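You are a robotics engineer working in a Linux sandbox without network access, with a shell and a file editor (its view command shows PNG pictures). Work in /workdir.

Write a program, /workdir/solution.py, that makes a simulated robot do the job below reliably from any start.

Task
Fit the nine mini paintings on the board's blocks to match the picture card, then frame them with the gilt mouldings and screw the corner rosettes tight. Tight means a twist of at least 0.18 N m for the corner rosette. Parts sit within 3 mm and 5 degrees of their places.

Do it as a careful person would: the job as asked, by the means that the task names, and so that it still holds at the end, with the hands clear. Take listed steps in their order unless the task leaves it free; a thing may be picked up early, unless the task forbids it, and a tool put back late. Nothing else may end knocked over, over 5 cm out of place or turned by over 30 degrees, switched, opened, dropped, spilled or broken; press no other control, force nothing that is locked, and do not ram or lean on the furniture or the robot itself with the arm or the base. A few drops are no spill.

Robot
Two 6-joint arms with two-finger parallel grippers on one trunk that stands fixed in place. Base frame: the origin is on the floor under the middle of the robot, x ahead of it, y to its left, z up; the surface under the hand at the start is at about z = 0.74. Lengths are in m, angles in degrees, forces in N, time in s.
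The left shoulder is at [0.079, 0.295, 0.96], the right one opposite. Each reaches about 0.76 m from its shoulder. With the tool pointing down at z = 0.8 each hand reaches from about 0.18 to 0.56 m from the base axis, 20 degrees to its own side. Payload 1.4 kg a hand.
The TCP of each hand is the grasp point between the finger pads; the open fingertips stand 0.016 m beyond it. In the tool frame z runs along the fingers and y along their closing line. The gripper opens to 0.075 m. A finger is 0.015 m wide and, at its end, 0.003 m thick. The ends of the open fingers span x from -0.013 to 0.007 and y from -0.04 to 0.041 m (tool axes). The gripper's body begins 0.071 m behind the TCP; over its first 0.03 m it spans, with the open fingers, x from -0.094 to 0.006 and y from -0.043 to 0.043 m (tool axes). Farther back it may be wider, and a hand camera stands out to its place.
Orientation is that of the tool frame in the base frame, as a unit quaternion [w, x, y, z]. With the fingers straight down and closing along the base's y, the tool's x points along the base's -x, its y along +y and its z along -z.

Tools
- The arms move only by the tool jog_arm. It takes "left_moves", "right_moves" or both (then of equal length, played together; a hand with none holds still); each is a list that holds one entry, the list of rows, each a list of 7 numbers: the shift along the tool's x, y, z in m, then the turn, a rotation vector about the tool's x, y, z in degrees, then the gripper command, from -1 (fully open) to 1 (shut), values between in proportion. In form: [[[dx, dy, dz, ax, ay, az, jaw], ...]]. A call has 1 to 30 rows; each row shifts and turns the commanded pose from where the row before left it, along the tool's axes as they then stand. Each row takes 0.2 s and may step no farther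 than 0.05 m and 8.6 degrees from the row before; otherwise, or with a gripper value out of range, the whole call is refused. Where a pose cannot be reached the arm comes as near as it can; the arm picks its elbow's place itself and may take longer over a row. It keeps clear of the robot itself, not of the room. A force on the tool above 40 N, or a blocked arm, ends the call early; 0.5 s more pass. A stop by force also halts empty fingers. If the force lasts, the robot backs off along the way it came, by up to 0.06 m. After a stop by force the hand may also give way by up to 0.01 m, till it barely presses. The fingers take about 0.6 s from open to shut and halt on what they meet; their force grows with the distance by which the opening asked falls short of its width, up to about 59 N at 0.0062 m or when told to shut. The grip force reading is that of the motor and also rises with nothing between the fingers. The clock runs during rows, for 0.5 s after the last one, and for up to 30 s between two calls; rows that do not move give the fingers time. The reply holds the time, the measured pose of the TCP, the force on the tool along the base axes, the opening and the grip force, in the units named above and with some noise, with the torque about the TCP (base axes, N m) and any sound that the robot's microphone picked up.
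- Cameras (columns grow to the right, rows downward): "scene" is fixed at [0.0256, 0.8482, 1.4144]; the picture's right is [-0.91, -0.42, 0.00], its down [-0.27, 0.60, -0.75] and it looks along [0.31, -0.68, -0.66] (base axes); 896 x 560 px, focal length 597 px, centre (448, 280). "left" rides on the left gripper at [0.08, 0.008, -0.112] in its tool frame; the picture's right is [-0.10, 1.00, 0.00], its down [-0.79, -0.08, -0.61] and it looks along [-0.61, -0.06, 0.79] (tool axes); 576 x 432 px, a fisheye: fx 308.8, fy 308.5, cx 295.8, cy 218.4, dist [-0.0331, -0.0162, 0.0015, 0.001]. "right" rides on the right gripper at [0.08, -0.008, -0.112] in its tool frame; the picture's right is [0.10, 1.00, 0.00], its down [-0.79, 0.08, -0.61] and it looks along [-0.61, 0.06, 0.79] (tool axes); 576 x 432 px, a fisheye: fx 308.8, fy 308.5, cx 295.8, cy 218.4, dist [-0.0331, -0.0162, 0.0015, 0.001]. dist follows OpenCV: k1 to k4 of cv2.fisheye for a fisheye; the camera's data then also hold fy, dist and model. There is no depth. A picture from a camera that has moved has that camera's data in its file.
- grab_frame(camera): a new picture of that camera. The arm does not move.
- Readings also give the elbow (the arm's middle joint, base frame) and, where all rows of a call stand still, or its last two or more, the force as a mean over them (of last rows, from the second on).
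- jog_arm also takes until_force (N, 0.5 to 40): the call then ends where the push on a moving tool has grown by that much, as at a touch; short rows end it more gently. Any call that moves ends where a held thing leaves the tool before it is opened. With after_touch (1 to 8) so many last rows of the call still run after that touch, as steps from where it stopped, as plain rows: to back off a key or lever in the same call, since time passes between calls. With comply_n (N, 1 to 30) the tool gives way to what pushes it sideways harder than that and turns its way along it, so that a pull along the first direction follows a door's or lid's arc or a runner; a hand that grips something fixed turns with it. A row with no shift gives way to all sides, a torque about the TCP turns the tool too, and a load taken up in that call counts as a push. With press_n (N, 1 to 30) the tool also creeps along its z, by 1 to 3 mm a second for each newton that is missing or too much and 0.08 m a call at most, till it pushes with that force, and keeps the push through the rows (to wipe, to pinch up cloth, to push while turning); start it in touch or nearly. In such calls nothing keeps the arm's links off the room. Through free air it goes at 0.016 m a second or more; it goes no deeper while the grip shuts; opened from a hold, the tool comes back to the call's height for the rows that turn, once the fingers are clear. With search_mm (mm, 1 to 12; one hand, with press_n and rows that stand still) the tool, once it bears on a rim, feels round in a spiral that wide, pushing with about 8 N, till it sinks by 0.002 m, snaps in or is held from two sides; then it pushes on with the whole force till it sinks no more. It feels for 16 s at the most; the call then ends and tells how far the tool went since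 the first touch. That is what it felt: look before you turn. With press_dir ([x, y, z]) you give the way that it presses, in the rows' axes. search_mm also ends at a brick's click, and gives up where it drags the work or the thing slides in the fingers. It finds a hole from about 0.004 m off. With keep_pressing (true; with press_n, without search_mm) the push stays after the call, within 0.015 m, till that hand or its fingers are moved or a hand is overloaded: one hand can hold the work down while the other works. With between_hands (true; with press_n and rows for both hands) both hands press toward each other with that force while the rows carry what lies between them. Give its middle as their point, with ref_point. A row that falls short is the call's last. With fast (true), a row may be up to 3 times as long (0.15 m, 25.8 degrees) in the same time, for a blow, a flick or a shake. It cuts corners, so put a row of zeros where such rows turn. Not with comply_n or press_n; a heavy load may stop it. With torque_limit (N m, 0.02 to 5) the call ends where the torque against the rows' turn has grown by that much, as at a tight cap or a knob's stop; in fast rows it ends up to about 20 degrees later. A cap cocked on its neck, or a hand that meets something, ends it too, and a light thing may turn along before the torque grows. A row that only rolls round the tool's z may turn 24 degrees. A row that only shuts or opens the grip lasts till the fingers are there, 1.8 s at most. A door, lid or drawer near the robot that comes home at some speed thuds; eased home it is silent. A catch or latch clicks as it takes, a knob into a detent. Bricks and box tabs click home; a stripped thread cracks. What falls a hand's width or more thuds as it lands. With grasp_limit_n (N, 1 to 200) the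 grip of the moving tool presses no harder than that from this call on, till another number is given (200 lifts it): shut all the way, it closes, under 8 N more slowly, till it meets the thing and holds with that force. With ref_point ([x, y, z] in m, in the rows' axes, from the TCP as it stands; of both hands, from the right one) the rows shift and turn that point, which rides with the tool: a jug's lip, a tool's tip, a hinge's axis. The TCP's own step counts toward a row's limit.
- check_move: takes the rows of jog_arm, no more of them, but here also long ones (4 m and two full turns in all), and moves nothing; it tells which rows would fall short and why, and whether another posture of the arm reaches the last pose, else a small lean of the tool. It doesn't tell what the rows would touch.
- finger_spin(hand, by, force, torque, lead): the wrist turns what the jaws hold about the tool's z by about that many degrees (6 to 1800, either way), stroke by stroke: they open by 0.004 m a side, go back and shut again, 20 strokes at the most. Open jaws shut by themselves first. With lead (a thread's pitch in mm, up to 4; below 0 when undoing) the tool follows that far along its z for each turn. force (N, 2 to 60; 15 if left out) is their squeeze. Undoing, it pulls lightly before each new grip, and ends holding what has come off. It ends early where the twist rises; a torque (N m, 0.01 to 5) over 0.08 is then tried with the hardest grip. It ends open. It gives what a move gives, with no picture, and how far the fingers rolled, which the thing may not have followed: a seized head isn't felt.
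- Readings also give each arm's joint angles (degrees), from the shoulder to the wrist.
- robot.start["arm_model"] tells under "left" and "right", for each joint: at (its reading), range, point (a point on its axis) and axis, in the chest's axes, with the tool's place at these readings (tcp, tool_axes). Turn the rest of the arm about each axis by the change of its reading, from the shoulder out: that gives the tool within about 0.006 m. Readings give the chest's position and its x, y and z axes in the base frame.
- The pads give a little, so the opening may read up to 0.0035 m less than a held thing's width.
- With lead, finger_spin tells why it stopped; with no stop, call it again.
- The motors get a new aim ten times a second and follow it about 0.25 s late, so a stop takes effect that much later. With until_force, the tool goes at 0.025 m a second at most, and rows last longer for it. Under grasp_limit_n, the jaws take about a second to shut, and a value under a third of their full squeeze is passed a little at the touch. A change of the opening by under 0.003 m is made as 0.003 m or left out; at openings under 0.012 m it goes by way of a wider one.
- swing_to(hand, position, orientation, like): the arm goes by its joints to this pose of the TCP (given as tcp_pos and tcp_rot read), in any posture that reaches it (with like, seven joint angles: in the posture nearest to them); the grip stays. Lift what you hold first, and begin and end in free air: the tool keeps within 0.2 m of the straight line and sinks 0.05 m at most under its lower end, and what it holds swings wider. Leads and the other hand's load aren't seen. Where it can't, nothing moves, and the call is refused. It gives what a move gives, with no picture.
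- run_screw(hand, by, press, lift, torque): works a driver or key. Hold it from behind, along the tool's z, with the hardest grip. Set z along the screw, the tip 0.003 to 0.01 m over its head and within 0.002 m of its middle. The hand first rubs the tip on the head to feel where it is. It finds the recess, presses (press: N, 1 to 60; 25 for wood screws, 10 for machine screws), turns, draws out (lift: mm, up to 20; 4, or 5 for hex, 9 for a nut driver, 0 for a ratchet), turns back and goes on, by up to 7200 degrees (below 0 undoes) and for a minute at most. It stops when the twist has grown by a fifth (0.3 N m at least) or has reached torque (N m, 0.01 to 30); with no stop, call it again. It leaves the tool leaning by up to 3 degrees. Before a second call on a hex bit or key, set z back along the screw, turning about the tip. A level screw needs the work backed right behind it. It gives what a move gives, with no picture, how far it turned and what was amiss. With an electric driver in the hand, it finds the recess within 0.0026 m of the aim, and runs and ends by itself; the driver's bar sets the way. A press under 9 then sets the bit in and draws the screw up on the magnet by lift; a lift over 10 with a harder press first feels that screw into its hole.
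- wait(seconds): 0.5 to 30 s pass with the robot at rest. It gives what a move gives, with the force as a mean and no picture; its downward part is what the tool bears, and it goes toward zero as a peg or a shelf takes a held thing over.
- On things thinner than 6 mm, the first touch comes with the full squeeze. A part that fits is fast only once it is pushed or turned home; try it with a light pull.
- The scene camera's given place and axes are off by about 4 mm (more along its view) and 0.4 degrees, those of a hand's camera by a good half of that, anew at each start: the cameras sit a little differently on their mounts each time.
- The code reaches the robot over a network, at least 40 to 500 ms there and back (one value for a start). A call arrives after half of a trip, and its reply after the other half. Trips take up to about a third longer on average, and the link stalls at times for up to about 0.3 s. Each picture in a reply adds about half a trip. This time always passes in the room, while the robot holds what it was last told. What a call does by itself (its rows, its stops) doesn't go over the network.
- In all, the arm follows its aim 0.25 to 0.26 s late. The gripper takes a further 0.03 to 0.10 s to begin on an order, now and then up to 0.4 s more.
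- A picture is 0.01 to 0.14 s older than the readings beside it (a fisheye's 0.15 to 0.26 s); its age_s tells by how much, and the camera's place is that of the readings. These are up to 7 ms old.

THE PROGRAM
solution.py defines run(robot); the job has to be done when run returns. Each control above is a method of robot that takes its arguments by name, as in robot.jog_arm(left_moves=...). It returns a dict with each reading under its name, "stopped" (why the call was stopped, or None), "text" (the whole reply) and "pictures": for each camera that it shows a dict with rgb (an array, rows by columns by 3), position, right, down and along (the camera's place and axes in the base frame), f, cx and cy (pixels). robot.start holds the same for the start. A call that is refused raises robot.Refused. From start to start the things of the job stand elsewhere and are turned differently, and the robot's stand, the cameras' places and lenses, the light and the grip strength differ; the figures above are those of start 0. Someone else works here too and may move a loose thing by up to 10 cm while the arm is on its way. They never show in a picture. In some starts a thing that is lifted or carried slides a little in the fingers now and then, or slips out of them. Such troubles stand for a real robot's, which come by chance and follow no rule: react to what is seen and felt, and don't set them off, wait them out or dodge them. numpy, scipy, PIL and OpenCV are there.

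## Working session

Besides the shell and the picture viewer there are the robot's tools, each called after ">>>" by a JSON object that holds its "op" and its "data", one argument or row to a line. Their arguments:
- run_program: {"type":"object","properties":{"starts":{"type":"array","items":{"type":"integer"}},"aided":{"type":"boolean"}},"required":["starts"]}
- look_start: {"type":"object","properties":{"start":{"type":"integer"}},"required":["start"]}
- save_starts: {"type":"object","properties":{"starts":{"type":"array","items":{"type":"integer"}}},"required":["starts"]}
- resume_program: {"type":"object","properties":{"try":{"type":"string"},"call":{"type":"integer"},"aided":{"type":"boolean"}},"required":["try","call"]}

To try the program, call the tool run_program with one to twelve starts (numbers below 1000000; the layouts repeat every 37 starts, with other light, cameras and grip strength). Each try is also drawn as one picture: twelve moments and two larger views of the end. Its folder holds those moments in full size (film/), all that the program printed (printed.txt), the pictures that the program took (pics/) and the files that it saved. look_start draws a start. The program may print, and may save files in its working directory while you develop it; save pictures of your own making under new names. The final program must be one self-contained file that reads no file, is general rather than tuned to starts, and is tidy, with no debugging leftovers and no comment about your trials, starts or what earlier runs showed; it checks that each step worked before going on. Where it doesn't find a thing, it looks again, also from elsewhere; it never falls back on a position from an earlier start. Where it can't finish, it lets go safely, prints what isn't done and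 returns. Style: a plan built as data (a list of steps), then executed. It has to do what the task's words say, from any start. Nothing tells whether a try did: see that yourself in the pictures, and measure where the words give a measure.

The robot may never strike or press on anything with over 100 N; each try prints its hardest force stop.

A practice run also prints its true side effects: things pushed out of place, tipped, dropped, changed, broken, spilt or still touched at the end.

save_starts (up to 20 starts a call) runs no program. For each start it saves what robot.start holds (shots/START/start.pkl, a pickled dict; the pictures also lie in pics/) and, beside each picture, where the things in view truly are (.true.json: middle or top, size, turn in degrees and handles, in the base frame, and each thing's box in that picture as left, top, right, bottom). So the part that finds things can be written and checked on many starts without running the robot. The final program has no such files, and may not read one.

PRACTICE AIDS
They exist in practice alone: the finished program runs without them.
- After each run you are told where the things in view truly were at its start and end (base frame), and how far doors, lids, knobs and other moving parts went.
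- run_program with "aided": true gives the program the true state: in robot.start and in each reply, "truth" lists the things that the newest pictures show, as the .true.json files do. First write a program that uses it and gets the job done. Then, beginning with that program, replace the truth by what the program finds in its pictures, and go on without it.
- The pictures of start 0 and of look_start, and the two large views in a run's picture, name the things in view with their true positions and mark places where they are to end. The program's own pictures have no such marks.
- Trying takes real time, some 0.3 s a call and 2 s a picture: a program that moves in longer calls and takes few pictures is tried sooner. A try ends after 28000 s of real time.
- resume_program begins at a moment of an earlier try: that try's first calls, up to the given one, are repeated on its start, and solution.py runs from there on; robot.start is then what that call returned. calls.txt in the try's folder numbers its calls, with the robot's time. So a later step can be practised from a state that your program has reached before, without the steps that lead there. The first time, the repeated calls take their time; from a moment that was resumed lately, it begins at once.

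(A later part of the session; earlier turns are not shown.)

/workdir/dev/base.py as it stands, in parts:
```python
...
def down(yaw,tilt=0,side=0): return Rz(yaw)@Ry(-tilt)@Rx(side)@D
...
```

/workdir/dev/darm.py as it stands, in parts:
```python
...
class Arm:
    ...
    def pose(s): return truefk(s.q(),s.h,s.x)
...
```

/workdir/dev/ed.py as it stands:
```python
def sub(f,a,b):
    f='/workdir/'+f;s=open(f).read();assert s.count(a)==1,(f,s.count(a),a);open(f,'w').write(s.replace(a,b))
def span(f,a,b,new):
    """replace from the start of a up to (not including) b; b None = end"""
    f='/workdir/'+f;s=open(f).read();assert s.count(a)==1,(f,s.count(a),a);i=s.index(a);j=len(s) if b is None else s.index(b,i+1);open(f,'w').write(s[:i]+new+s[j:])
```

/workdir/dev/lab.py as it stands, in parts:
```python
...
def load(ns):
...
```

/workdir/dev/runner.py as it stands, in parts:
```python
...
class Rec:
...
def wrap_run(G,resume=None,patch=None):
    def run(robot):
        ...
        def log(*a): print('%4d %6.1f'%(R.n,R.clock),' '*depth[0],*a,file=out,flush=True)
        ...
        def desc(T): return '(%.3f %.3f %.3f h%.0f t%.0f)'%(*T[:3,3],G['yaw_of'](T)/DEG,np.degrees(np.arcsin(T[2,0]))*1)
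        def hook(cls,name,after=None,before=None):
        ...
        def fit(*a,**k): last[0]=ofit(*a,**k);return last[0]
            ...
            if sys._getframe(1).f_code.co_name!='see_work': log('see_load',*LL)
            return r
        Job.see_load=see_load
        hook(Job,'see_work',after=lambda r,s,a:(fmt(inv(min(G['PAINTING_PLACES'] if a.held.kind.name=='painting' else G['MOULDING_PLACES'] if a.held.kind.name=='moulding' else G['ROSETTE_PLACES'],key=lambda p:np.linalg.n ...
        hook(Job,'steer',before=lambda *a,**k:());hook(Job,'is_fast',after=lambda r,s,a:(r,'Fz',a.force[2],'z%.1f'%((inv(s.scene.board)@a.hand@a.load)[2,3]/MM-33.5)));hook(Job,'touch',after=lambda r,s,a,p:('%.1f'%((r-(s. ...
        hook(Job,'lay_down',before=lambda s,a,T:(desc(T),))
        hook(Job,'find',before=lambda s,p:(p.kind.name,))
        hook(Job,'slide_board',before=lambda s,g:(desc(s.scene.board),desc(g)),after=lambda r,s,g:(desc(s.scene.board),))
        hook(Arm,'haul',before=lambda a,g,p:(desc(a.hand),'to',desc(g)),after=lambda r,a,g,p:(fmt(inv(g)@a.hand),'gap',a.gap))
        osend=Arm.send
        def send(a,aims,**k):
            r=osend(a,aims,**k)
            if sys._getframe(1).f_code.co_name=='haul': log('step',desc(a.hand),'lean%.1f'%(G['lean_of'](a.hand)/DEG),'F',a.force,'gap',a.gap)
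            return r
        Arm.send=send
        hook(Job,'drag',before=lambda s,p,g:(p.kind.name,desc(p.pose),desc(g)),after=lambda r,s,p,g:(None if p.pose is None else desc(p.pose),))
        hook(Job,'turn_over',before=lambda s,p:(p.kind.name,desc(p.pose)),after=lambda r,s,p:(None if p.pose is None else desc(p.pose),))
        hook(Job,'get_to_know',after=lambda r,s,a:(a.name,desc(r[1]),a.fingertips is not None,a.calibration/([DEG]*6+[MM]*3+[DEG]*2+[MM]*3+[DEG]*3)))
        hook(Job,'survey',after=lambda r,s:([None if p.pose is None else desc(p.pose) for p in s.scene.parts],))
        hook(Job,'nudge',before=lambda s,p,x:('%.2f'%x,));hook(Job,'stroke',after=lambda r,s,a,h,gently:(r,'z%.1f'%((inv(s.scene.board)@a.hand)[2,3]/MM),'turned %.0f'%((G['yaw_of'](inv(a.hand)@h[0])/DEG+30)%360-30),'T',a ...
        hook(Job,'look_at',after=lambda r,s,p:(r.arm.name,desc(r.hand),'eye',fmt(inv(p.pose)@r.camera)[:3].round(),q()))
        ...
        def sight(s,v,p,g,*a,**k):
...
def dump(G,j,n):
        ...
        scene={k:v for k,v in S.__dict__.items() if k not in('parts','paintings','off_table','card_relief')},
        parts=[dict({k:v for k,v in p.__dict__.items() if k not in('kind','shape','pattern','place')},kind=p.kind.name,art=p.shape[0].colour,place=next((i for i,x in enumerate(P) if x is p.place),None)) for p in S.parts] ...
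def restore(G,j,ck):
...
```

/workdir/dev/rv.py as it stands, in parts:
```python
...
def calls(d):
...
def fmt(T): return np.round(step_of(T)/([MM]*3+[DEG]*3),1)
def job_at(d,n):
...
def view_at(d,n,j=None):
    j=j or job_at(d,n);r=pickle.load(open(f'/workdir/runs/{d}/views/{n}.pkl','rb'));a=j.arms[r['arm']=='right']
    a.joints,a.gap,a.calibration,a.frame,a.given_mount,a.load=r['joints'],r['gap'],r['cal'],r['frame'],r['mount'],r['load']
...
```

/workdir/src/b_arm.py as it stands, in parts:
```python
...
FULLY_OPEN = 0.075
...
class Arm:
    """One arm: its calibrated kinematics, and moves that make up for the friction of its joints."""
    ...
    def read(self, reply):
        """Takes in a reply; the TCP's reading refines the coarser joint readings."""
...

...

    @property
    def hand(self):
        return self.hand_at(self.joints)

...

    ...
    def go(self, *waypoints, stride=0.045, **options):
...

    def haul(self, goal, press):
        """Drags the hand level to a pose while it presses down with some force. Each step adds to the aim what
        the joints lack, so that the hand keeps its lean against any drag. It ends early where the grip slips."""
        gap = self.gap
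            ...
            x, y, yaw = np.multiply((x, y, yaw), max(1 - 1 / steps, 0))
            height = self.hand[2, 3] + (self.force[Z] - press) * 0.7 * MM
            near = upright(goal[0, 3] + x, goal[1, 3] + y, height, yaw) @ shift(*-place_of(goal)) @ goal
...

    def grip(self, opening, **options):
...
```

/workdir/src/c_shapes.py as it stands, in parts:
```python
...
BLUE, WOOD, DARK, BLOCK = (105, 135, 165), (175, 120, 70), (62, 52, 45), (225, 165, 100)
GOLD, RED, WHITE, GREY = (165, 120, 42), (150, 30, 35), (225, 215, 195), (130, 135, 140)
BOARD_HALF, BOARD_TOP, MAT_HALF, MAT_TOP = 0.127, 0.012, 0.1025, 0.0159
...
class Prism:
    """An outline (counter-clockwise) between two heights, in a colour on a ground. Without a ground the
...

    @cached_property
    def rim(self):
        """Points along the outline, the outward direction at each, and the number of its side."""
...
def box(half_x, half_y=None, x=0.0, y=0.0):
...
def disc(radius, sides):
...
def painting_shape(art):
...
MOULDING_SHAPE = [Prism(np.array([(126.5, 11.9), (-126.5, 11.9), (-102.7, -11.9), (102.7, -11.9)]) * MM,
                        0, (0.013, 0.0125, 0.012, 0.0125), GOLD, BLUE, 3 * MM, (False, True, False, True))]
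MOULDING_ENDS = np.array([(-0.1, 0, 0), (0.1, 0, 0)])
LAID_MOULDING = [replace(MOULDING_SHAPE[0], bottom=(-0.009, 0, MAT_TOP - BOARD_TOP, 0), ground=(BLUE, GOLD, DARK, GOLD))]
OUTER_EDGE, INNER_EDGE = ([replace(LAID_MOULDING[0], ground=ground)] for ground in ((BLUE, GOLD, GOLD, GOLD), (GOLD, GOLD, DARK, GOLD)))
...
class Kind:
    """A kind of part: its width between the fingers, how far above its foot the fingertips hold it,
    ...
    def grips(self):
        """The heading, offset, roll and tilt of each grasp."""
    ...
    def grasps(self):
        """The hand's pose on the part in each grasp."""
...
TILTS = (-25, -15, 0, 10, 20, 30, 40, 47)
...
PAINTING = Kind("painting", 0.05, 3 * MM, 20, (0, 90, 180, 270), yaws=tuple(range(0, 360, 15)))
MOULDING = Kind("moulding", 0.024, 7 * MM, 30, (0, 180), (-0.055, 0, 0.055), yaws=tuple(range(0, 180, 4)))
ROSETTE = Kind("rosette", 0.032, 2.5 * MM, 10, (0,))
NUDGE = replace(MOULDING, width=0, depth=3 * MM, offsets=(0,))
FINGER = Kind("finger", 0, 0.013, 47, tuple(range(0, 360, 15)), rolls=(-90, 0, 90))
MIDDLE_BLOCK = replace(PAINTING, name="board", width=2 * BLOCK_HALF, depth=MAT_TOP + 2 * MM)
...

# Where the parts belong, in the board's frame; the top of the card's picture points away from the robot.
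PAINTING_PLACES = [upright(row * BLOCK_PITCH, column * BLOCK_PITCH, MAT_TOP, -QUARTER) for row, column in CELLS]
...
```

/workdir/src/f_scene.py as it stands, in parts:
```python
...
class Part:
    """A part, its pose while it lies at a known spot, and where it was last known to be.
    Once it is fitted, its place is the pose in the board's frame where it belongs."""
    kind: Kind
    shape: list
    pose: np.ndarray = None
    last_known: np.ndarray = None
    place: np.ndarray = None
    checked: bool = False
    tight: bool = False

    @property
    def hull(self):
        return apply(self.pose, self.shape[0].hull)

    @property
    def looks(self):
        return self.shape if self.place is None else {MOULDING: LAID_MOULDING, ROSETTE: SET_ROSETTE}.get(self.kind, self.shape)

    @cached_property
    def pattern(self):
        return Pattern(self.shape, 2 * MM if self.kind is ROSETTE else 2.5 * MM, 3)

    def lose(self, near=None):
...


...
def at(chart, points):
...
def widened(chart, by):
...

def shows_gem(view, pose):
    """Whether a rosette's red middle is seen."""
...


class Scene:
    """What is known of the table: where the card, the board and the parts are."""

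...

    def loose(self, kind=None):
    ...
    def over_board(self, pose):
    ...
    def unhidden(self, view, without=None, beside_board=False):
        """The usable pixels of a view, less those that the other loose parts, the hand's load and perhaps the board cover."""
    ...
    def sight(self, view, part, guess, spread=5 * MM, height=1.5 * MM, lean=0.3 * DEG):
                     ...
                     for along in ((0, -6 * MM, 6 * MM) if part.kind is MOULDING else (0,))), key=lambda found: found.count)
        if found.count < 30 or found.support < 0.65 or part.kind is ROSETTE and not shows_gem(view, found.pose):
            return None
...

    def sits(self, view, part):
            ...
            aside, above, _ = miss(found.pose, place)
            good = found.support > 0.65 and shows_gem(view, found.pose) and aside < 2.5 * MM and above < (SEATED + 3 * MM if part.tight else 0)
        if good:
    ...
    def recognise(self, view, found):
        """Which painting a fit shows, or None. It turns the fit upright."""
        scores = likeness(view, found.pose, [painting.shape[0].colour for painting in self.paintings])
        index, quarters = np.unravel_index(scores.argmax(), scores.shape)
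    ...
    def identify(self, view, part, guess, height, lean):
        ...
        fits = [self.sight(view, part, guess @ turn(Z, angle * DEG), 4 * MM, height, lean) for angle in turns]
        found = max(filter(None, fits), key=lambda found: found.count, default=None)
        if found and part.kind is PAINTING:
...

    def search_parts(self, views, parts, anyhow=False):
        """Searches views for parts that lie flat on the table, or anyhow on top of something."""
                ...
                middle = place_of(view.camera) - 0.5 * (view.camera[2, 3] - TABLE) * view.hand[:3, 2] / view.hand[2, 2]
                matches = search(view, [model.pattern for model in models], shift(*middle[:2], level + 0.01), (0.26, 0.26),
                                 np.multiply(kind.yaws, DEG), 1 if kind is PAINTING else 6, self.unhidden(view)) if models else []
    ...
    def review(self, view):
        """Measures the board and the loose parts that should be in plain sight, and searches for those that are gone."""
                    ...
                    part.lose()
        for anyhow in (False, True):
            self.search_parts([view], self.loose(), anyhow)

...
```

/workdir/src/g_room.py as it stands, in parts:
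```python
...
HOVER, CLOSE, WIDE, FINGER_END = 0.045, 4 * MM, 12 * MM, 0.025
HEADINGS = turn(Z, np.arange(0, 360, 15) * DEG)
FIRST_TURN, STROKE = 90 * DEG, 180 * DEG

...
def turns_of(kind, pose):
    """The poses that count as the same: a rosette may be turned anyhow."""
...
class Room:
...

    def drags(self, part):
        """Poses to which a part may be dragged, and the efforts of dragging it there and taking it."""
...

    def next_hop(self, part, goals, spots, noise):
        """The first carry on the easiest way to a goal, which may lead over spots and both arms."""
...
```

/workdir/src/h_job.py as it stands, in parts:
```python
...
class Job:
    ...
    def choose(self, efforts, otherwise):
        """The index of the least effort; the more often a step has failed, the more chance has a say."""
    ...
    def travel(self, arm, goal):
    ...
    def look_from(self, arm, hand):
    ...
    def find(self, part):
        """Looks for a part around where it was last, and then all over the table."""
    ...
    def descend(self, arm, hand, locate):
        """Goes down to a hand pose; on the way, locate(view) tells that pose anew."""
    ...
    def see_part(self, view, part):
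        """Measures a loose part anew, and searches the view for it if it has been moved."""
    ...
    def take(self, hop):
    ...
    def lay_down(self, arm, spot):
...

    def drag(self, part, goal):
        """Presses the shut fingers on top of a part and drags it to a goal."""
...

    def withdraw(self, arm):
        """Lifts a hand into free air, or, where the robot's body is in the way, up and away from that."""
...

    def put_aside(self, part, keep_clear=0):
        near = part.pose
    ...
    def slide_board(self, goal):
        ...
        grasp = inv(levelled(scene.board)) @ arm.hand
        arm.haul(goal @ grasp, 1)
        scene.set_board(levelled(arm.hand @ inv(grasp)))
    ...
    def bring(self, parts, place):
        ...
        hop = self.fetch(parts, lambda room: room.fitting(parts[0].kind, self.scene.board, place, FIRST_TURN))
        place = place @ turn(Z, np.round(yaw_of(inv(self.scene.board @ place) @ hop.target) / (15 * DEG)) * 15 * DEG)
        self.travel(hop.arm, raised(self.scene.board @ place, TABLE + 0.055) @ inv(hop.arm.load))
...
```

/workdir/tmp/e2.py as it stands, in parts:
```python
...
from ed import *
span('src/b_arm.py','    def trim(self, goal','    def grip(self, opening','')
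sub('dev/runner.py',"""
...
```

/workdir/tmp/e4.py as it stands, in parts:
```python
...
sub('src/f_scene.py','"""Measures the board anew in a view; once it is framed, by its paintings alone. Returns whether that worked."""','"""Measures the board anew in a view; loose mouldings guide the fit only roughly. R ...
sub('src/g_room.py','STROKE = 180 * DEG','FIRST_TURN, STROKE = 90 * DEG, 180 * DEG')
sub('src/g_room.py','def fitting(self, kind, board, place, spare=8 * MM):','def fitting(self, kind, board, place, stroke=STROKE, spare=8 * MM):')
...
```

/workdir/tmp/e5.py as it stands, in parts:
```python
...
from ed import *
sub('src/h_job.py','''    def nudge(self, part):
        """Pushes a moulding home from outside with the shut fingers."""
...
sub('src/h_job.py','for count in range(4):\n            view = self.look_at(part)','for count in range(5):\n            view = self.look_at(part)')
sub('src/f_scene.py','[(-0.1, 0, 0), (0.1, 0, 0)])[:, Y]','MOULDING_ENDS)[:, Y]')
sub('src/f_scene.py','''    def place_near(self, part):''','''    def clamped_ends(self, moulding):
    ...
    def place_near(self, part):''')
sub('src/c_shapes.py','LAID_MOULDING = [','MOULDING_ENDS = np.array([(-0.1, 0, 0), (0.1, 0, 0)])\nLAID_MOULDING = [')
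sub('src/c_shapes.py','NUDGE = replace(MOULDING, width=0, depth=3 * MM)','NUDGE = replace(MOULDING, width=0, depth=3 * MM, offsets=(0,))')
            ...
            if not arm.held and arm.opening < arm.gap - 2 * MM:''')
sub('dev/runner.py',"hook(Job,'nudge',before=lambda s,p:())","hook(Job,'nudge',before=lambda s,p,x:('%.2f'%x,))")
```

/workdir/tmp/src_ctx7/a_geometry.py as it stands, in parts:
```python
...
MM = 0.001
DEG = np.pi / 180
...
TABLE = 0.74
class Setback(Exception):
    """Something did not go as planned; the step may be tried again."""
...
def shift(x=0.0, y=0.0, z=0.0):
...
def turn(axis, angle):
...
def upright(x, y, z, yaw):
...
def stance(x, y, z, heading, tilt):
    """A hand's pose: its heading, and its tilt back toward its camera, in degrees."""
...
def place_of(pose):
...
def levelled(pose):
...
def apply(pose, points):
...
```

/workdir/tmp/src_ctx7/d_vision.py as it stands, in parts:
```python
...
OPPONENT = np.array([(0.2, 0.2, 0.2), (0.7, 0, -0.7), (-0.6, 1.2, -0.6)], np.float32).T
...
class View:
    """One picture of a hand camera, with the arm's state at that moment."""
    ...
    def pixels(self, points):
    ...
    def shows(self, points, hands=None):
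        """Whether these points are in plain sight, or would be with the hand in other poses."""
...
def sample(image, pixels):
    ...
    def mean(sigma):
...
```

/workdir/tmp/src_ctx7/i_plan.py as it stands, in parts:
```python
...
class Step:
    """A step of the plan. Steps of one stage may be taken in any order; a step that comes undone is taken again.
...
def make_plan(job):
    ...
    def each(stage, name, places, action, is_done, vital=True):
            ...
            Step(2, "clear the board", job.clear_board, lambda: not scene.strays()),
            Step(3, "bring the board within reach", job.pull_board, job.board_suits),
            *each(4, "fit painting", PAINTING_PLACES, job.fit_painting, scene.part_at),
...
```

View /workdir/tmp/a.png

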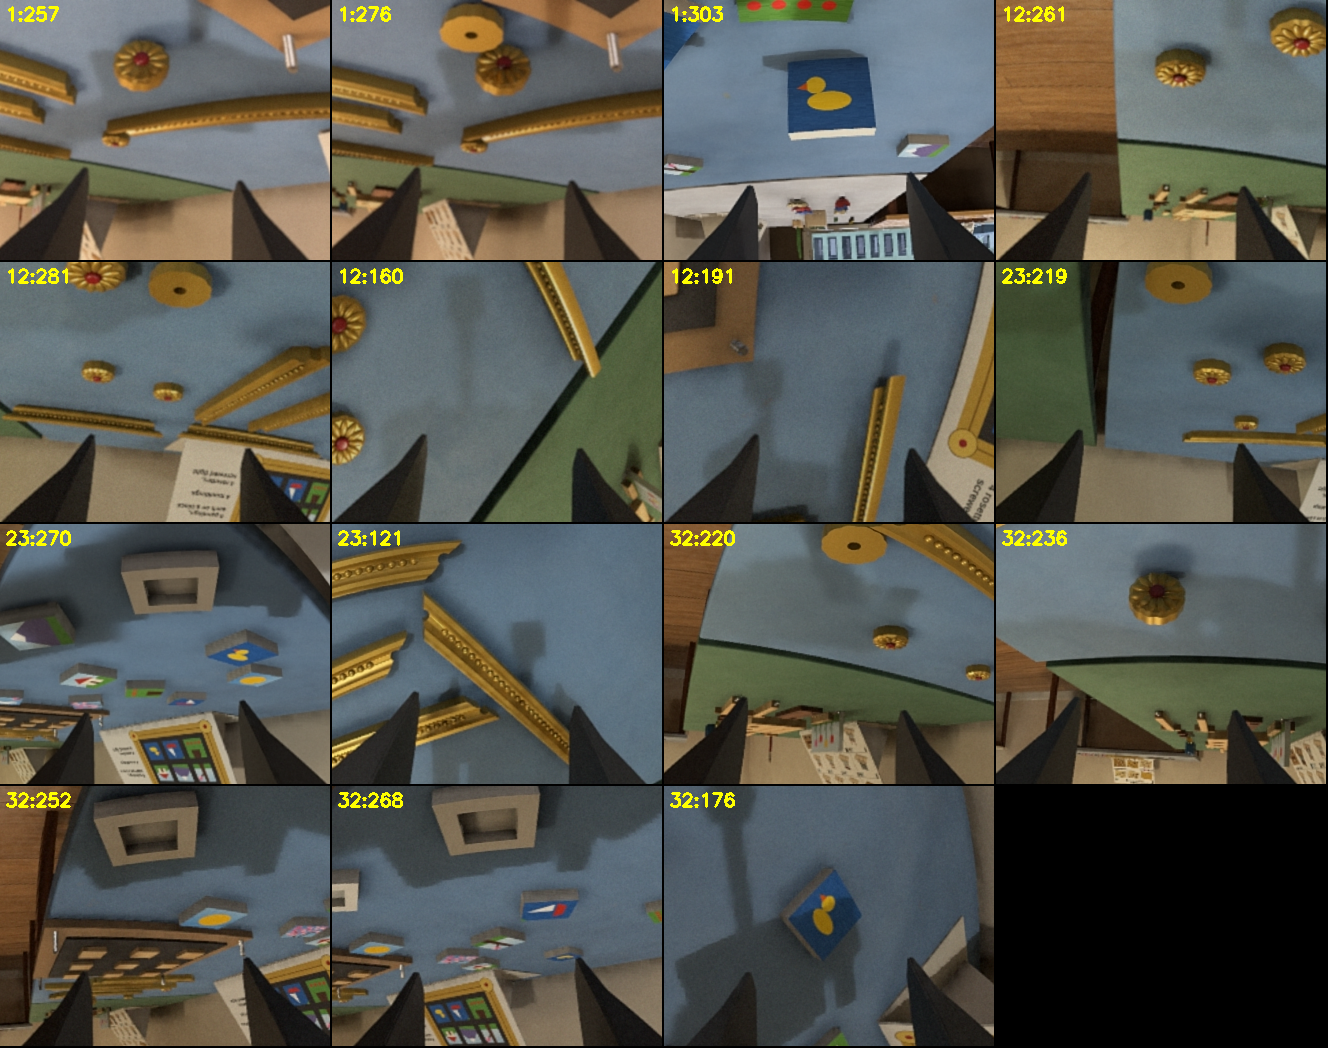

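```bash
cd /workdir/dev; cat > t1.py <<'E'
from rv import *
for s,ns in ((1,(257,276,303)),(12,(261,281)),(23,(219,270)),(32,(220,236,252,268))):
    C={c[0]:c for c in calls(f'032_start{s}')}
    for n in ns:
        j,v=view_at(f'032_start{s}',n);a=v.arm;o=[]
        for k in range(n-6,n-1):
            _,name,kw,r=C[k]
            if name!='jog_arm': continue
            a.read(r);h=a.hand
            if 'grasp_limit_n' in kw and kw['grasp_limit_n']==8: h0=levelled(h@turn(Y,47*DEG));h0[2,3]=TABLE;o=[]
            try: o.append('%d:%s F%.1f g%.1f/%.0f'%(len(kw[a.name+'_moves'][0]),fmt(inv(h0)@h)[[0,2]],a.force[2],a.gap/MM,r[a.name+'_gripper_force']))
            except NameError: pass
        print(s,n,*o)
E
python t1.py; python rv.py 032_start23 121 1 1.2
```

```text
1 257 2:[ 0.  38.2] F0.0 g31.2/12 30:[-38.4  12.2] F3.1 g31.1/11 2:[-43.    7.7] F0.8 g74.6/0
1 276 2:[ 0.  36.5] F-0.6 g30.9/12 29:[-37.7  12.9] F2.9 g30.7/10 2:[-41.5   7.9] F3.3 g74.5/0
1 303 2:[ 0.  46.6] F-0.5 g49.9/10 30:[-41.3  22.6] F6.2 g49.8/12 5:[-46.9  22. ] F7.0 g49.8/11 2:[-63.    7.6] F0.7 g74.7/0
12 261 2:[ 0.  38.1] F-0.6 g31.3/9 29:[-31.6  14.6] F4.2 g30.7/7 2:[-40.1   6.2] F1.8 g74.7/0
12 281 2:[ 0.  35.9] F0.2 g31.0/10 29:[-28.2  17.4] F0.9 g30.7/8 2:[-37.6  11.1] F0.8 g75.0/0
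23 219 2:[ 0. 32.] F-1.4 g31.5/9 28:[-26.5  18.4] F1.8 g31.5/9 2:[-36.6  11.3] F0.0 g75.0/0
23 270 2:[ 0. 46.] F0.2 g50.0/7 30:[-48.1  16.2] F3.2 g50.0/6 5:[-58.1   8.6] F2.6 g49.8/5 2:[-57.9   9.5] F3.9 g74.6/0
32 220 2:[ 0.  36.5] F-0.4 g30.4/9 29:[-29.4  16.8] F1.7 g30.4/9 2:[-38.   10.3] F0.2 g75.2/0
32 236 2:[ 0.  39.7] F0.4 g31.2/9 30:[-37.   13.8] F2.0 g30.8/6 2:[-43.1   5.8] F-1.2 g74.4/0
32 252 2:[-0.  45.1] F-0.2 g50.0/8 30:[-41.2  20.2] F4.9 g50.0/8 5:[-51.8  14.1] F5.3 g50.0/9 2:[-59.5   6.7] F0.7 g74.8/0
32 268 2:[ 0.  46.2] F0.2 g50.0/8 30:[-38.1  23.1] F6.3 g50.0/8 5:[-45.9  19.6] F6.1 g50.0/8 2:[-57.5   7.9] F-0.8 g74.8/0
```

View /workdir/tmp/a.png

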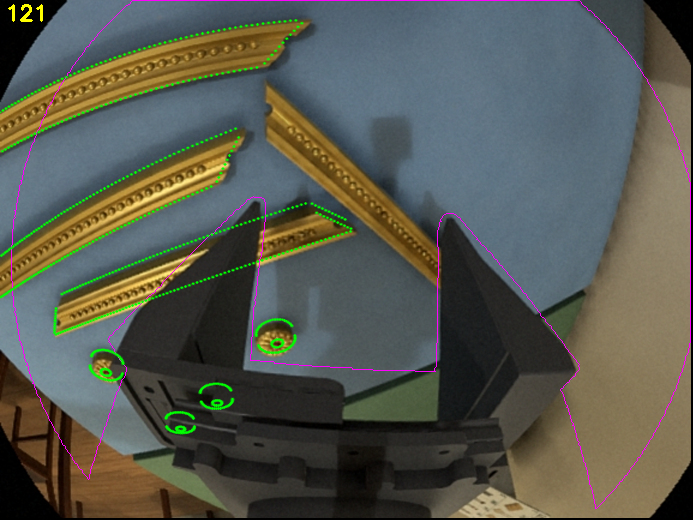

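```bash
cd /workdir/dev; cat > t1.py <<'E'
from rv import *
import os
MITRES=[replace(MOULDING_SHAPE[0],ground=(GOLD,BLUE,GOLD,BLUE),spacing=1.5*MM,dark_sides=False)]
rows=[]
def test(j,v,p,T,tag):
    o=[]
    for a in (0,np.pi):
        f=j.scene.sight(v,p,T@turn(Z,a),4*MM)
        if f is None: o+=[0,0,0,0];continue
        m=fit(v,MITRES,f.pose,(1*MM,1e-4,1e-4,1e-4),j.scene.unhidden(v,p,True));o+=[f.count,f.support,m.count,m.support]
    ends=apply(T,[(x,y,.006) for x in(-.115,.115) for y in(-.008,.008)]);e=v.shows(ends).reshape(2,2).all(1).sum()
    if e and (o[0] or o[4]): rows.append(o+[e,norm(place_of(v.camera)-place_of(T))]);
    if tag or e and (o[0] or o[4]) and (o[0]-o[4]<3 or o[2]-o[6]<4): print(tag,np.round(rows[-1],2))
j,v=view_at('032_start23',121);p=[p for p in j.scene.parts if p.kind is MOULDING and p.pose is None][0];test(j,v,p,upright(.584,-.358,.736,-57*DEG),'X')
for s in (2,6,12,23,27,32):
    d=f'031_start{s}';j=job_at(d,0);cal=[(a.calibration,a.frame) for a in j.arms];P=[p.pose for p in j.scene.parts];B=j.scene.board
    ns=sorted(int(f[:-4]) for f in os.listdir(f'/workdir/runs/{d}/views'))[15:30]
    for n in ns:
        r=pickle.load(open(f'/workdir/runs/{d}/views/{n}.pkl','rb'));a=j.arms[r['arm']=='right'];a.joints,a.gap=r['joints'],r['gap'];v=View(a,dict(r['lens'],rgb=cv2.imdecode(r['png'],1)))
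        for p in j.scene.parts:
            if p.kind is MOULDING and p.pose is not None: test(j,v,p,p.pose,'')
R=np.array(rows);print(len(R),'count wrong',(R[:,0]<=R[:,4]).sum(),'mitre wrong',(R[:,2]<=R[:,6]).sum());print(np.percentile(R,[2,10,50,90,98],axis=0).round(2))
E
python t1.py | tail -32
```

```text
 [102.    0.8   1.    0.  103.    0.8   0.    0.    1.    0.4]
 [141.    0.8   7.    0.2 134.    0.7  11.    0.2   2.    0.4]
 [56.   0.8  0.   0.  52.   0.7  0.   0.   1.   0.3]
 [147.    0.8   0.    0.  140.    0.8   2.    0.1   2.    0.4]
 [44.   0.8  3.   0.1 42.   0.7  4.   0.2  1.   0.5]
 [155.    0.9   7.    0.3 140.    0.8  10.    0.3   1.    0.7]
 [153.    0.8   0.    0.  141.    0.8   7.    0.2   2.    0.5]
 [78.   0.7 21.   0.9 93.   0.8  1.   0.1  1.   0.4]
 [90.   0.9  6.   0.3 85.   0.9  7.   0.3  1.   0.4]
 [117.    0.9  12.    0.6  87.    0.7  10.    0.5   1.    0.4]
 [155.    0.8   6.    0.1 144.    0.8  12.    0.3   2.    0.5]
 [81.   0.8  0.   0.  77.   0.8  7.   0.3  1.   0.6]
 [108.    0.7  22.    1.  136.    0.9   5.    0.2   1.    0.4]
 [ 0.   0.   0.   0.  69.   0.8  9.   0.4  1.   0.4]
 [149.    0.8  12.    0.3 123.    0.7   9.    0.2   2.    0.7]
 [105.    0.8  18.    0.8 115.    0.8   2.    0.1   1.    0.4]
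 [72.   0.9 13.   0.6 55.   0.8 12.   0.6  1.   0.4]
 [92.   0.9  0.   0.   0.   0.   0.   0.   1.   0.4]
 [97.   0.9  0.   0.  82.   0.8  2.   0.1  1.   0.4]
 [86.   0.9 11.   0.5 66.   0.8  9.   0.4  1.   0.3]
 [67.   1.   0.   0.  68.   1.   2.   0.2  1.   0.5]
 [83.   0.8  0.   0.  70.   0.8  3.   0.1  1.   0.5]
 [135.    0.8  17.    0.8 133.    0.9   8.    0.4   1.    0.4]
 [72.   0.7 18.   0.8 84.   0.8  1.   0.1  1.   0.4]
 [54.   1.   0.   0.  49.   0.8  2.   0.1  1.   0.4]
 [127.    0.8  22.    1.  129.    0.9   2.    0.1   1.    0.3]
199 count wrong 9 mitre wrong 15
[[ 37.    0.7   0.    0.    0.    0.    0.    0.    1.    0.3]
 [ 55.6   0.8  10.8   0.4   0.    0.    0.    0.    1.    0.3]
 [120.    0.9  22.    0.8 102.    0.8   3.    0.1   1.    0.4]
 [172.    1.   40.    1.  143.    0.9   9.    0.3   2.    0.5]
 [175.2   1.   44.    1.  145.    0.9  12.    0.4   2.    0.7]]
```

```bash
cd /workdir
cat > /tmp/e1.py <<'E'
import sys;sys.path.insert(0,'/workdir/dev')
from ed import *
sub('src/c_shapes.py','Kind("finger", 0, 0.013, 47','Kind("finger", 0, 1 * MM, 47')
sub('src/c_shapes.py','''LAID_MOULDING = ''','''MITRES = [replace(MOULDING_SHAPE[0], ground=(GOLD, BLUE, GOLD, BLUE), spacing=1.5 * MM, dark_sides=False)]
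LAID_MOULDING = ''')
sub('src/c_shapes.py','''# Where the parts belong''','''BACKS = {PAINTING: [*painting_shape(np.full((9, 9, 3), WHITE, np.float32)), Prism(box(0.015), 0.012, 0.012, np.full((9, 9, 3), PALE, np.float32), None)],
         ROSETTE: [Prism(disc(0.016, 48), 0.0033, 0.0126, GOLD, BLUE), Prism(disc(0.0028, 12), 0.0126, 0.0126, DARK, GOLD)]}

# Where the parts belong''')
sub('src/c_shapes.py','''GOLD, RED, WHITE, GREY = (165, 120, 42), (150, 30, 35), (225, 215, 195), (130, 135, 140)''','''GOLD, RED, WHITE, PALE, GREY = (165, 120, 42), (150, 30, 35), (225, 215, 195), (170, 160, 140), (130, 135, 140)''')
span('src/f_scene.py','''    """A part, its pose while''','''    @property
    def hull''','''    """A part, its pose while it lies at a known spot, and where it was last known to be.
    Once it is fitted, its place is the pose in the board's frame where it belongs."""
    kind: Kind
    front: list
    pose: np.ndarray = None
    last_known: np.ndarray = None
    place: np.ndarray = None
    face_down: bool = False
    checked: bool = False
    tight: bool = False

    @property
    def shape(self):
        return BACKS[self.kind] if self.face_down else self.front

''')
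sub('src/f_scene.py','''    @cached_property
    def pattern(self):''','''    def pattern(self):''')
sub('src/f_scene.py','model.pattern for model','model.pattern() for model')
span('src/f_scene.py','''def shows_gem(view, pose):''','''class Scene''','''def shows_face(view, part, pose):
    """Whether a part shows the side that it is taken to: a rosette its red gem or its dark hole, a painting its plain back."""
    def colours(outline, height):
        return sample(view.rgb, view.pixels(apply(pose, np.c_[outline, [height] * len(outline)]))[None])[0] + 8
    if part.kind is not ROSETTE:
        return not part.face_down or (np.log(colours(np.vstack([disc(0.02, 24), disc(8 * MM, 8)]), 0.012)) @ OPPONENT)[:, 1:].std(0).max() < 0.04
    middle, rim = (np.median(colours(disc(radius, 12), height), 0) for radius, height in ((2 * MM, 0.012), (0.011, 0.0105)))
    red, green, _ = middle / rim
    return red < min(0.7, 1.25 * green) if part.face_down else red > 1.4 * green


''')
sub('src/f_scene.py','part.kind is ROSETTE and not shows_gem(view, found.pose):','not shows_face(view, part, found.pose):')
sub('src/f_scene.py','shows_gem(view, found.pose) and aside','shows_face(view, part, found.pose) and aside')
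sub('src/f_scene.py','[painting.shape[0].colour for painting','[painting.front[0].colour for painting')
span('src/f_scene.py','''        found = max(filter(None, fits)''','''    def search_parts''','''        fits = [found for found in fits if found and (part.kind is not MOULDING or self.shows_mitre(view, part, found.pose))]
        found = max(fits, key=lambda found: found.count, default=None)
        if found and part.kind is PAINTING and self.recognise(view, found) is not (None if part.face_down else part):
            return None
        return found

    def shows_mitre(self, view, part, pose):
        found = fit(view, MITRES, pose, (1 * MM, 1e-4, 1e-4, 1e-4), self.unhidden(view, part, not self.over_board(pose)))
        return found.count >= 12 and found.support > 0.68

''')
sub('src/f_scene.py','''        for anyhow in (False, True):
            self.search_parts([view], self.loose(), anyhow)''','''        for face_down, anyhow in product((False, True), repeat=2):
            lost = [part for part in self.loose() if part.pose is None and (part.kind in BACKS or not face_down)]
            for part in lost:
                part.face_down = face_down
            self.search_parts([view], lost, anyhow)''')
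span('src/g_room.py','''    def drags(self''','''    def next_hop''','''    def pushes(self, part):
        """Ways to push a part with the shut fingers: the contacts (x along the push), and for each
        length in PUSHES the pose that the part trails into and the effort of pushing and then taking it."""
        points, outward, _ = (some[::len(some) // 16] for some in part.shape[0].rim)
        contacts = levelled(part.pose) @ upright(*points.T, 0, np.arctan2(-outward[:, Y], -outward[:, X]))
        slants = np.tile((-20 * DEG, 0, 20 * DEG), len(contacts))
        contacts = contacts.repeat(3, 0) @ turn(Z, slants)
        trailing, poses, efforts = inv(contacts) @ levelled(part.pose), [], []
        troubles = self.efforts(FINGER, contacts[1::3] @ shift(-RUN_UP)).min((1, 2)).repeat(3)
        for length in PUSHES:
            swing = PUSHES[0] * trailing[:, Y, 3] / ((points ** 2).sum(1).mean() / 2 + (trailing[:, :2, 3] ** 2).sum(1))
            trailing, slants = turn(Z, swing) @ trailing, slants - swing
            poses.append(contacts @ shift(length) @ trailing)
            troubles = (troubles + 0.1 + slants ** 2 + 4 * at(self.charts[0], apply(poses[-1], part.shape[0].hull)).mean(1)
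                        + 100 * at(self.scene.off_table, apply(poses[-1], part.shape[0].hull * 0.6)).any(1))
            remote = norm(abs(place_of(poses[-1])[:, :2]) - (0.38, 0.3), axis=1)
            efforts.append(troubles + np.minimum(self.efforts(part.kind, poses[-1]).min((1, 2)), 3 + 30 * remote))
        return contacts, np.array(poses), np.array(efforts)

''')
sub('src/g_room.py','''FIRST_TURN, STROKE =''','''RUN_UP, PUSHES = 0.018, np.arange(0.02, 0.15, 0.02)
FIRST_TURN, STROKE =''')
span('src/h_job.py','''    def drag(self''','''    def withdraw''','''    def push(self, part, contact, length):
        """Pushes a part along the table with the shut fingers, from a contact on its rim."""
        before, run = part.pose, shift(np.array([-RUN_UP, length]))
        index, grasp = self.choose(self.room(part).efforts(FINGER, contact @ run).sum(0), f"the {part.kind.name} lies out of reach")
        arm, grasp, contact = self.arms[index], FINGER.grasps[grasp], inv(levelled(before)) @ contact

        def locate(view):
            self.see_part(view, part)
            return shift(z=0.015) @ levelled(part.pose) @ contact @ run[0] @ grasp

        arm.opening = 0
        self.descend(arm, shift(z=0.015) @ levelled(before) @ contact @ run[0] @ grasp, locate)
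        start, end = levelled(part.pose) @ contact @ run @ grasp
        part.lose(end)
        arm.go(start, end, stride=5 * MM, rest=2, free=False)
        self.look_around(arm)

    def look_around(self, arm):
        """Lifts the empty hand and looks where things have got to."""
        arm.go(shift(z=0.03) @ arm.hand, stride=0.01, free=False)
        arm.opening = FULLY_OPEN
        self.scene.review(self.look_from(arm, shift(z=0.06) @ arm.hand))

    def turn_over(self, part):
        """Stands a part on its edge, while it pivots in a light grip, and tips it over with the shut fingers."""
        def spots_in(room):
            spots, efforts = room.spots(part, near, self.random, widened(room.charts[0], 0.03))
            efforts = efforts.reshape(*efforts.shape[:2], -1, len(TILTS))
            efforts = efforts + efforts[..., -1:] + np.where(np.equal(TILTS, TILTS[0]), 0, np.inf)
            return spots, efforts.reshape(*efforts.shape[:2], -1)

        def hands(*path):
            return [spot @ stance(x, 0, z, 0, tilt) for x, z, tilt in path]

        near, width, steep = part.pose, part.kind.width, TILTS[-1]
        hop = self.fetch([part], spots_in)
        arm, spot = hop.arm, levelled(hop.target @ hop.grasp)
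        self.travel(arm, *hands((0.7 * width, width + 0.01, steep)))
        try:
            arm.grip(0, grasp_limit_n=8)
            arm.go(*hands((0.7 * width, width / 2 - 5 * MM, steep), (-8 * MM, width / 2 - 5 * MM, steep)), stride=3 * MM, rest=2, free=False)
            arm.go(arm.hand, free=False)
        finally:
            arm.held = None
            part.lose(spot)
            arm.grip(FULLY_OPEN, grasp_limit_n=200)
        arm.go(*hands((0.02, width + 0.02, steep), (0.045, width + 0.01, 10)), stride=0.01)
        arm.grip(0)
        arm.go(*hands((0.045, 0.4 * width + 0.011, 10), (-0.03, 0.4 * width + 0.011, 10)), stride=8 * MM, free=False)
        self.look_around(arm)

    def fetch(self, parts, goals_in):
        """Takes the part that is easiest to bring to a goal. If need be, it pushes the part into the clear first,
        or changes grasp or hand on the table. Returns the last hop, with the part in hand."""
        for _ in range(7):
            hops = []
            for part in parts:
                if part.pose is None:
                    self.find(part)
                room = self.room(part)
                hops.append(room.next_hop(part, goals_in(room), room.spots(part, part.pose, self.random),
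                                          lambda shape: self.doubt * self.random.random(shape)))
            hop = min(hops, key=lambda hop: hop.effort)
            part, room = hop.part, self.room(hop.part)
            taking = room.efforts(part.kind, turns_of(part.kind, levelled(part.pose))).min()
            if taking + self.doubt > 3 and not self.scene.over_board(part.pose):
                contacts, efforts = room.pushes(part)
                if efforts.min() + 1.5 < taking + self.doubt:
                    length, contact = self.choose(efforts, "")
                    self.push(part, contacts[contact], PUSHES[length])
                    continue
            if np.isinf(hop.effort):
                raise Setback(f"no grasp leads the {part.kind.name} to its place")
            self.take(hop)
            if hop.final:
                return hop
            self.lay_down(hop.arm, hop.target)
        raise Setback("the part does not get nearer to its place")

''')
sub('src/g_room.py','''        return contacts, np.array(poses), np.array(efforts)''','''        return contacts, np.array(efforts)''')
sub('src/g_room.py','''        trailing, poses, efforts = inv(contacts) @ levelled(part.pose), [], []''','''        trailing, efforts = inv(contacts) @ levelled(part.pose), []''')
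span('src/g_room.py','''            poses.append(contacts''','''        return contacts,''','''            poses = contacts @ shift(length) @ trailing
            troubles = (troubles + 0.1 + slants ** 2 + 4 * at(self.charts[0], apply(poses, part.shape[0].hull)).mean(1)
                        + 100 * at(self.scene.off_table, apply(poses, part.shape[0].hull * 0.6)).any(1))
            remote = norm(abs(place_of(poses)[:, :2]) - (0.38, 0.3), axis=1)
            efforts.append(troubles + np.minimum(self.efforts(part.kind, poses).min((1, 2)), 3 + 30 * remote))
''')
sub('src/g_room.py','''        """Ways to push a part with the shut fingers: the contacts (x along the push), and for each
        length in PUSHES the pose that the part trails into and the effort of pushing and then taking it."""''','''        """Contacts on a part's rim (x along the push), and the efforts of pushing it there
        with the shut fingers by each length in PUSHES and taking it in the pose that it swings into."""''')
sub('src/b_arm.py','''    def haul(self, goal, press):
        """Drags the hand level to a pose while it presses down with some force. Each step adds to the aim what
        the joints lack, so that the hand keeps its lean against any drag. It ends early where the grip slips."""''','''    def haul(self, goal):
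        """Drags something heavy over the table, hardly pressing down. Each step adds to the aim what the
        joints lack, so that the hand keeps its lean against the drag. It ends early where the grip slips."""''')
sub('src/b_arm.py','(self.force[Z] - press)','(self.force[Z] - 1)')
sub('src/h_job.py','arm.haul(goal @ grasp, 1)','arm.haul(goal @ grasp)')
sub('src/h_job.py','''    def put_aside(''','''    def turn_face_up(self):
        self.turn_over(next(part for part in self.scene.loose() if part.face_down))

    def put_aside(''')
sub('src/i_plan.py','''            Step(3, "bring''','''            Step(3, "turn parts face up", job.turn_face_up, lambda: not any(part.face_down for part in scene.parts)),
            Step(4, "bring''')
s=open('/workdir/src/i_plan.py').read()
import re
s=re.sub(r'\*each\((\d+),',lambda m:'*each(%d,'%(int(m.group(1))+1),s).replace('Step(9,','Step(10,');open('/workdir/src/i_plan.py','w').write(s)
span('dev/runner.py',"        hook(Arm,'haul'","        osend=Arm.send","        hook(Arm,'haul',before=lambda a,g:(desc(a.hand),'to',desc(g)),after=lambda r,a,g:(fmt(inv(g)@a.hand),'gap',a.gap))\n")
sub('dev/runner.py',"""hook(Job,'drag',before=lambda s,p,g:(p.kind.name,desc(p.pose),desc(g)),after=lambda r,s,p,g:(None if p.pose is None else desc(p.pose),))""","""hook(Job,'push',before=lambda s,p,c,l:(p.kind.name,desc(p.pose),desc(c),'%.2f'%l),after=lambda r,s,p,c,l:(None if p.pose is None else desc(p.pose),))""")
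sub('dev/runner.py',"after=lambda r,s,p:(None if p.pose is None else desc(p.pose),))\n        hook(Job,'get","after=lambda r,s,p:(None if p.pose is None else desc(p.pose),p.face_down))\n        hook(Job,'get")
sub('dev/runner.py',"if k not in('kind','shape','pattern','place')},kind=p.kind.name,art=p.shape[0].colour","if k not in('kind','front','place')},kind=p.kind.name,art=p.front[0].colour")
E
python /tmp/e1.py; cd dev; cat > t1.py <<'E'
from rv import *
for s,ns in ((1,(257,276,303)),(12,(261,281)),(23,(219,270,121)),(32,(220,236,252,268))):
    for n in ns:
        j,v=view_at(f'032_start{s}',n);L=[p for p in j.scene.parts if p.pose is None];t=time.time();j.scene.review(v)
        print(s,n,[(p.kind.name[:3],None if p.pose is None else (p.face_down,fmt(p.pose)[[0,1,2,5]].round().tolist())) for p in L],'%.1f'%(time.time()-t))
for n in (801,803,805,807,809,811,825):
    j,v=view_at('031_start32',n);L=[p for p in j.scene.parts if p.pose is None];j.scene.review(v)
    print(n,[(p.kind.name[:3],None if p.pose is None else (p.face_down,fmt(p.pose)[[0,1,2,5]].round().tolist())) for p in L])
E
python t1.py
```

```text
1 257 [('ros', None), ('ros', None)] 0.6
1 276 [('ros', (True, [450.0, -155.0, 741.0, 0.0])), ('ros', None), ('ros', None)] 0.8
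1 303 [('pai', (True, [345.0, 507.0, 726.0, 30.0])), ('ros', None), ('ros', None), ('ros', None)] 3.5
12 261 [('pai', None), ('ros', (False, [327.0, -486.0, 740.0, -0.0]))] 1.7
12 281 [('pai', None), ('ros', (True, [330.0, -439.0, 742.0, -0.0]))] 2.8
23 219 [('ros', (False, [358.0, -482.0, 741.0, -0.0])), ('ros', (True, [300.0, -579.0, 742.0, -0.0]))] 0.5
23 270 [('pai', (True, [301.0, 541.0, 745.0, -43.0])), ('ros', None)] 2.3
23 121 [('mou', None)] 2.7
32 220 [('ros', (True, [337.0, -416.0, 742.0, 0.0]))] 0.4
32 236 [('ros', (True, [331.0, -416.0, 741.0, 0.0])), ('ros', None)] 0.7
32 252 [('pai', (True, [320.0, 278.0, 742.0, 28.0])), ('ros', None), ('ros', None)] 2.1
32 268 [('pai', (True, [320.0, 278.0, 742.0, -62.0])), ('pai', (True, [351.0, 409.0, 742.0, 146.0])), ('ros', None), ('ros', None)] 4.1
801 [('ros', (True, [475.0, 179.0, 740.0, -0.0]))]
803 [('ros', (True, [476.0, 178.0, 741.0, -0.0]))]
805 [('ros', (True, [476.0, 178.0, 742.0, -0.0]))]
807 [('ros', None)]
809 [('ros', None)]
811 [('ros', None)]
825 [('ros', None)]
```

```bash
cd /workdir; cat > /tmp/e1.py <<'E'
import sys;sys.path.insert(0,'/workdir/dev')
from ed import *
sub('src/f_scene.py','''        if found.count < 30 or found.support < 0.65 or not shows_face(view, part, found.pose):
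            return None
        return found''','''        good = found.count >= 30 and found.support >= 0.65 and found.pose[2, 3] > TABLE - 0.011
        return found if good and shows_face(view, part, found.pose) else None''')
sub('src/h_job.py','''        place = place @ turn(Z, np.round(''','''        if hop.part.face_down:
            raise Setback(f"the {hop.part.kind.name} lies face down")
        place = place @ turn(Z, np.round(''')
E
python /tmp/e1.py; cd dev; cat > t1.py <<'E'
from rv import *
rng=np.random.default_rng(0)
def result(p,c,k):
    pts=p.shape[0].rim[0];tr=inv(c)@levelled(p.pose)
    for _ in range(k+1): tr=turn(Z,.02*tr[1,3]/((pts**2).sum(1).mean()/2+(tr[:2,3]**2).sum()))@tr
    return c@shift(PUSHES[k])@tr
def sim(j,p,verbose=False):
    for k in range(5):
        r=j.room(p);e=r.efforts(p.kind,turns_of(p.kind,p.pose)).min()
        if e<3: return k,e
        C,ef=r.pushes(p);i=np.unravel_index(ef.argmin(),ef.shape);c=C[i[1]]
        ee=r.efforts(FINGER,c@shift(np.array([-RUN_UP,PUSHES[i[0]]]))).sum(0);g=np.unravel_index(ee.argmin(),ee.shape)
        if verbose: print('  ',p.kind.name,fmt(p.pose)[[0,1,5]],'e%.1f'%e,'c',fmt(c)[[0,1,5]],'len',20+20*i[0],'%.1f'%ef.min(),'arm',g[0],FINGER.grips[:,g[1]],'%.1f'%ee.min())
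        if ef.min()+1.5>=e or np.isinf(ee.min()): return k,e
        p.pose=result(p,c,i[0])
    return 9,e
for s in (1,2,6,12,20,23,27,32):
    j=job_at(f'031_start{s}',0);S=j.scene;t=time.time()
    for p in S.parts:
        if p.pose is not None:
            o=p.pose;r=sim(j,p,True);p.pose=o
            if r[0] or r[1]>3.5: print(s,r)
    out=[]
    for trial in range(250):
        p=S.parts[rng.integers(17)];o=p.pose
        if o is None: continue
        a=rng.uniform(0,6.28);p.pose=shift(np.cos(a)*.1,np.sin(a)*.1)@o@turn(Z,rng.uniform(-.3,.3));r=j.room(p)
        if not at(r.charts[CLOSE]+S.off_table,p.hull).any():
            P=p.pose;x=sim(j,p);out.append(x)
            if x[1]>5 or x[0]==9: print('   BAD',p.kind.name,fmt(P)[[0,1,5]],'%.3f'%np.hypot(P[0,3]-.06,abs(P[1,3])-.3),x[0],x[1])
        p.pose=o
    print(s,len(out),np.bincount([x[0] for x in out]),'marginal',sum(x[1]>3.5 for x in out),'%.0fs'%(time.time()-t))
E
python t1.py
```

```text
   BAD painting [188.1 231.2  28.4] 0.145 0 inf
1 99 [96  3] marginal 1 3s
   moulding [ 610.8 -340.9  -81.6] einf c [ 614.4 -284.4 -151.6] len 40 0.3 arm 1 [135   0 -90  20] 0.1
2 (1, np.float64(0.04000000000000001))
2 90 [85  5] marginal 0 3s
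6 87 [86  1] marginal 0 2s
   moulding [ 667.7 -268.7  -89.4] einf c [ 679.6 -273.1 -179.4] len 100 0.7 arm 1 [165   0 -90  30] 5.8
12 (1, np.float64(0.0))
   moulding [ 687.1 -531.1  -93.4] einf c [ 700.5 -506.5 -163.4] len 100 1.4 arm 1 [120   0 -90  47] 1.1
12 (1, np.float64(0.16000000000000003))
   BAD painting [ 762.2  241.5 -151.7] 0.705 0 inf
   BAD painting [713.2 -35.3 131.6] 0.705 0 inf
   BAD moulding [ 784.8 -509.8 -109. ] 0.755 0 inf
12 72 [65  7] marginal 3 3s
   BAD painting [ 181.9  323.5 -111.8] 0.124 0 inf
   BAD painting [ 182.7  289.2 -102.6] 0.123 0 inf
   BAD rosette [ 694.  -145.6  -12.9] 0.653 0 inf
20 89 [89] marginal 3 3s
   moulding [ 652.8 -369.2  -73.4] einf c [ 639.8 -284.1 -143.4] len 40 0.5 arm 1 [135   0 -90  20] 0.1
23 (1, np.float64(0.23025987387177665))
23 103 [95  8] marginal 0 3s
   BAD rosette [ 788.8 -334.     8.8] 0.730 0 inf
   BAD rosette [ 793.6 -415.4    6. ] 0.743 0 inf
   BAD rosette [ 793.9 -345.3   -1. ] 0.735 0 inf
   BAD rosette [ 764.8 -456.2   -5.1] 0.722 0 inf
   BAD rosette [ 748.4 -467.6   16. ] 0.708 1 inf
   BAD rosette [ 790.5 -422.7   13.6] 0.741 0 inf
   BAD rosette [ 795.8 -408.9  -10.4] 0.744 0 inf
27 84 [79  5] marginal 7 2s
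   BAD painting [793.6 362.2 -67.9] 0.736 0 inf
   BAD painting [810.2 222.7 -77.5] 0.754 0 inf
   BAD painting [807.8 219.7 -73.5] 0.752 0 inf
   BAD painting [830.6 295.  -73.6] 0.771 0 inf
   BAD painting [773.8 193.6 -81.7] 0.722 2 inf
   BAD painting [805.5 217.1 -72.3] 0.750 0 inf
   BAD painting [807.9 219.9 -69.5] 0.752 0 inf
   BAD painting [828.7 306.5 -76.3] 0.769 0 inf
32 99 [94  4  1] marginal 8 3s
```

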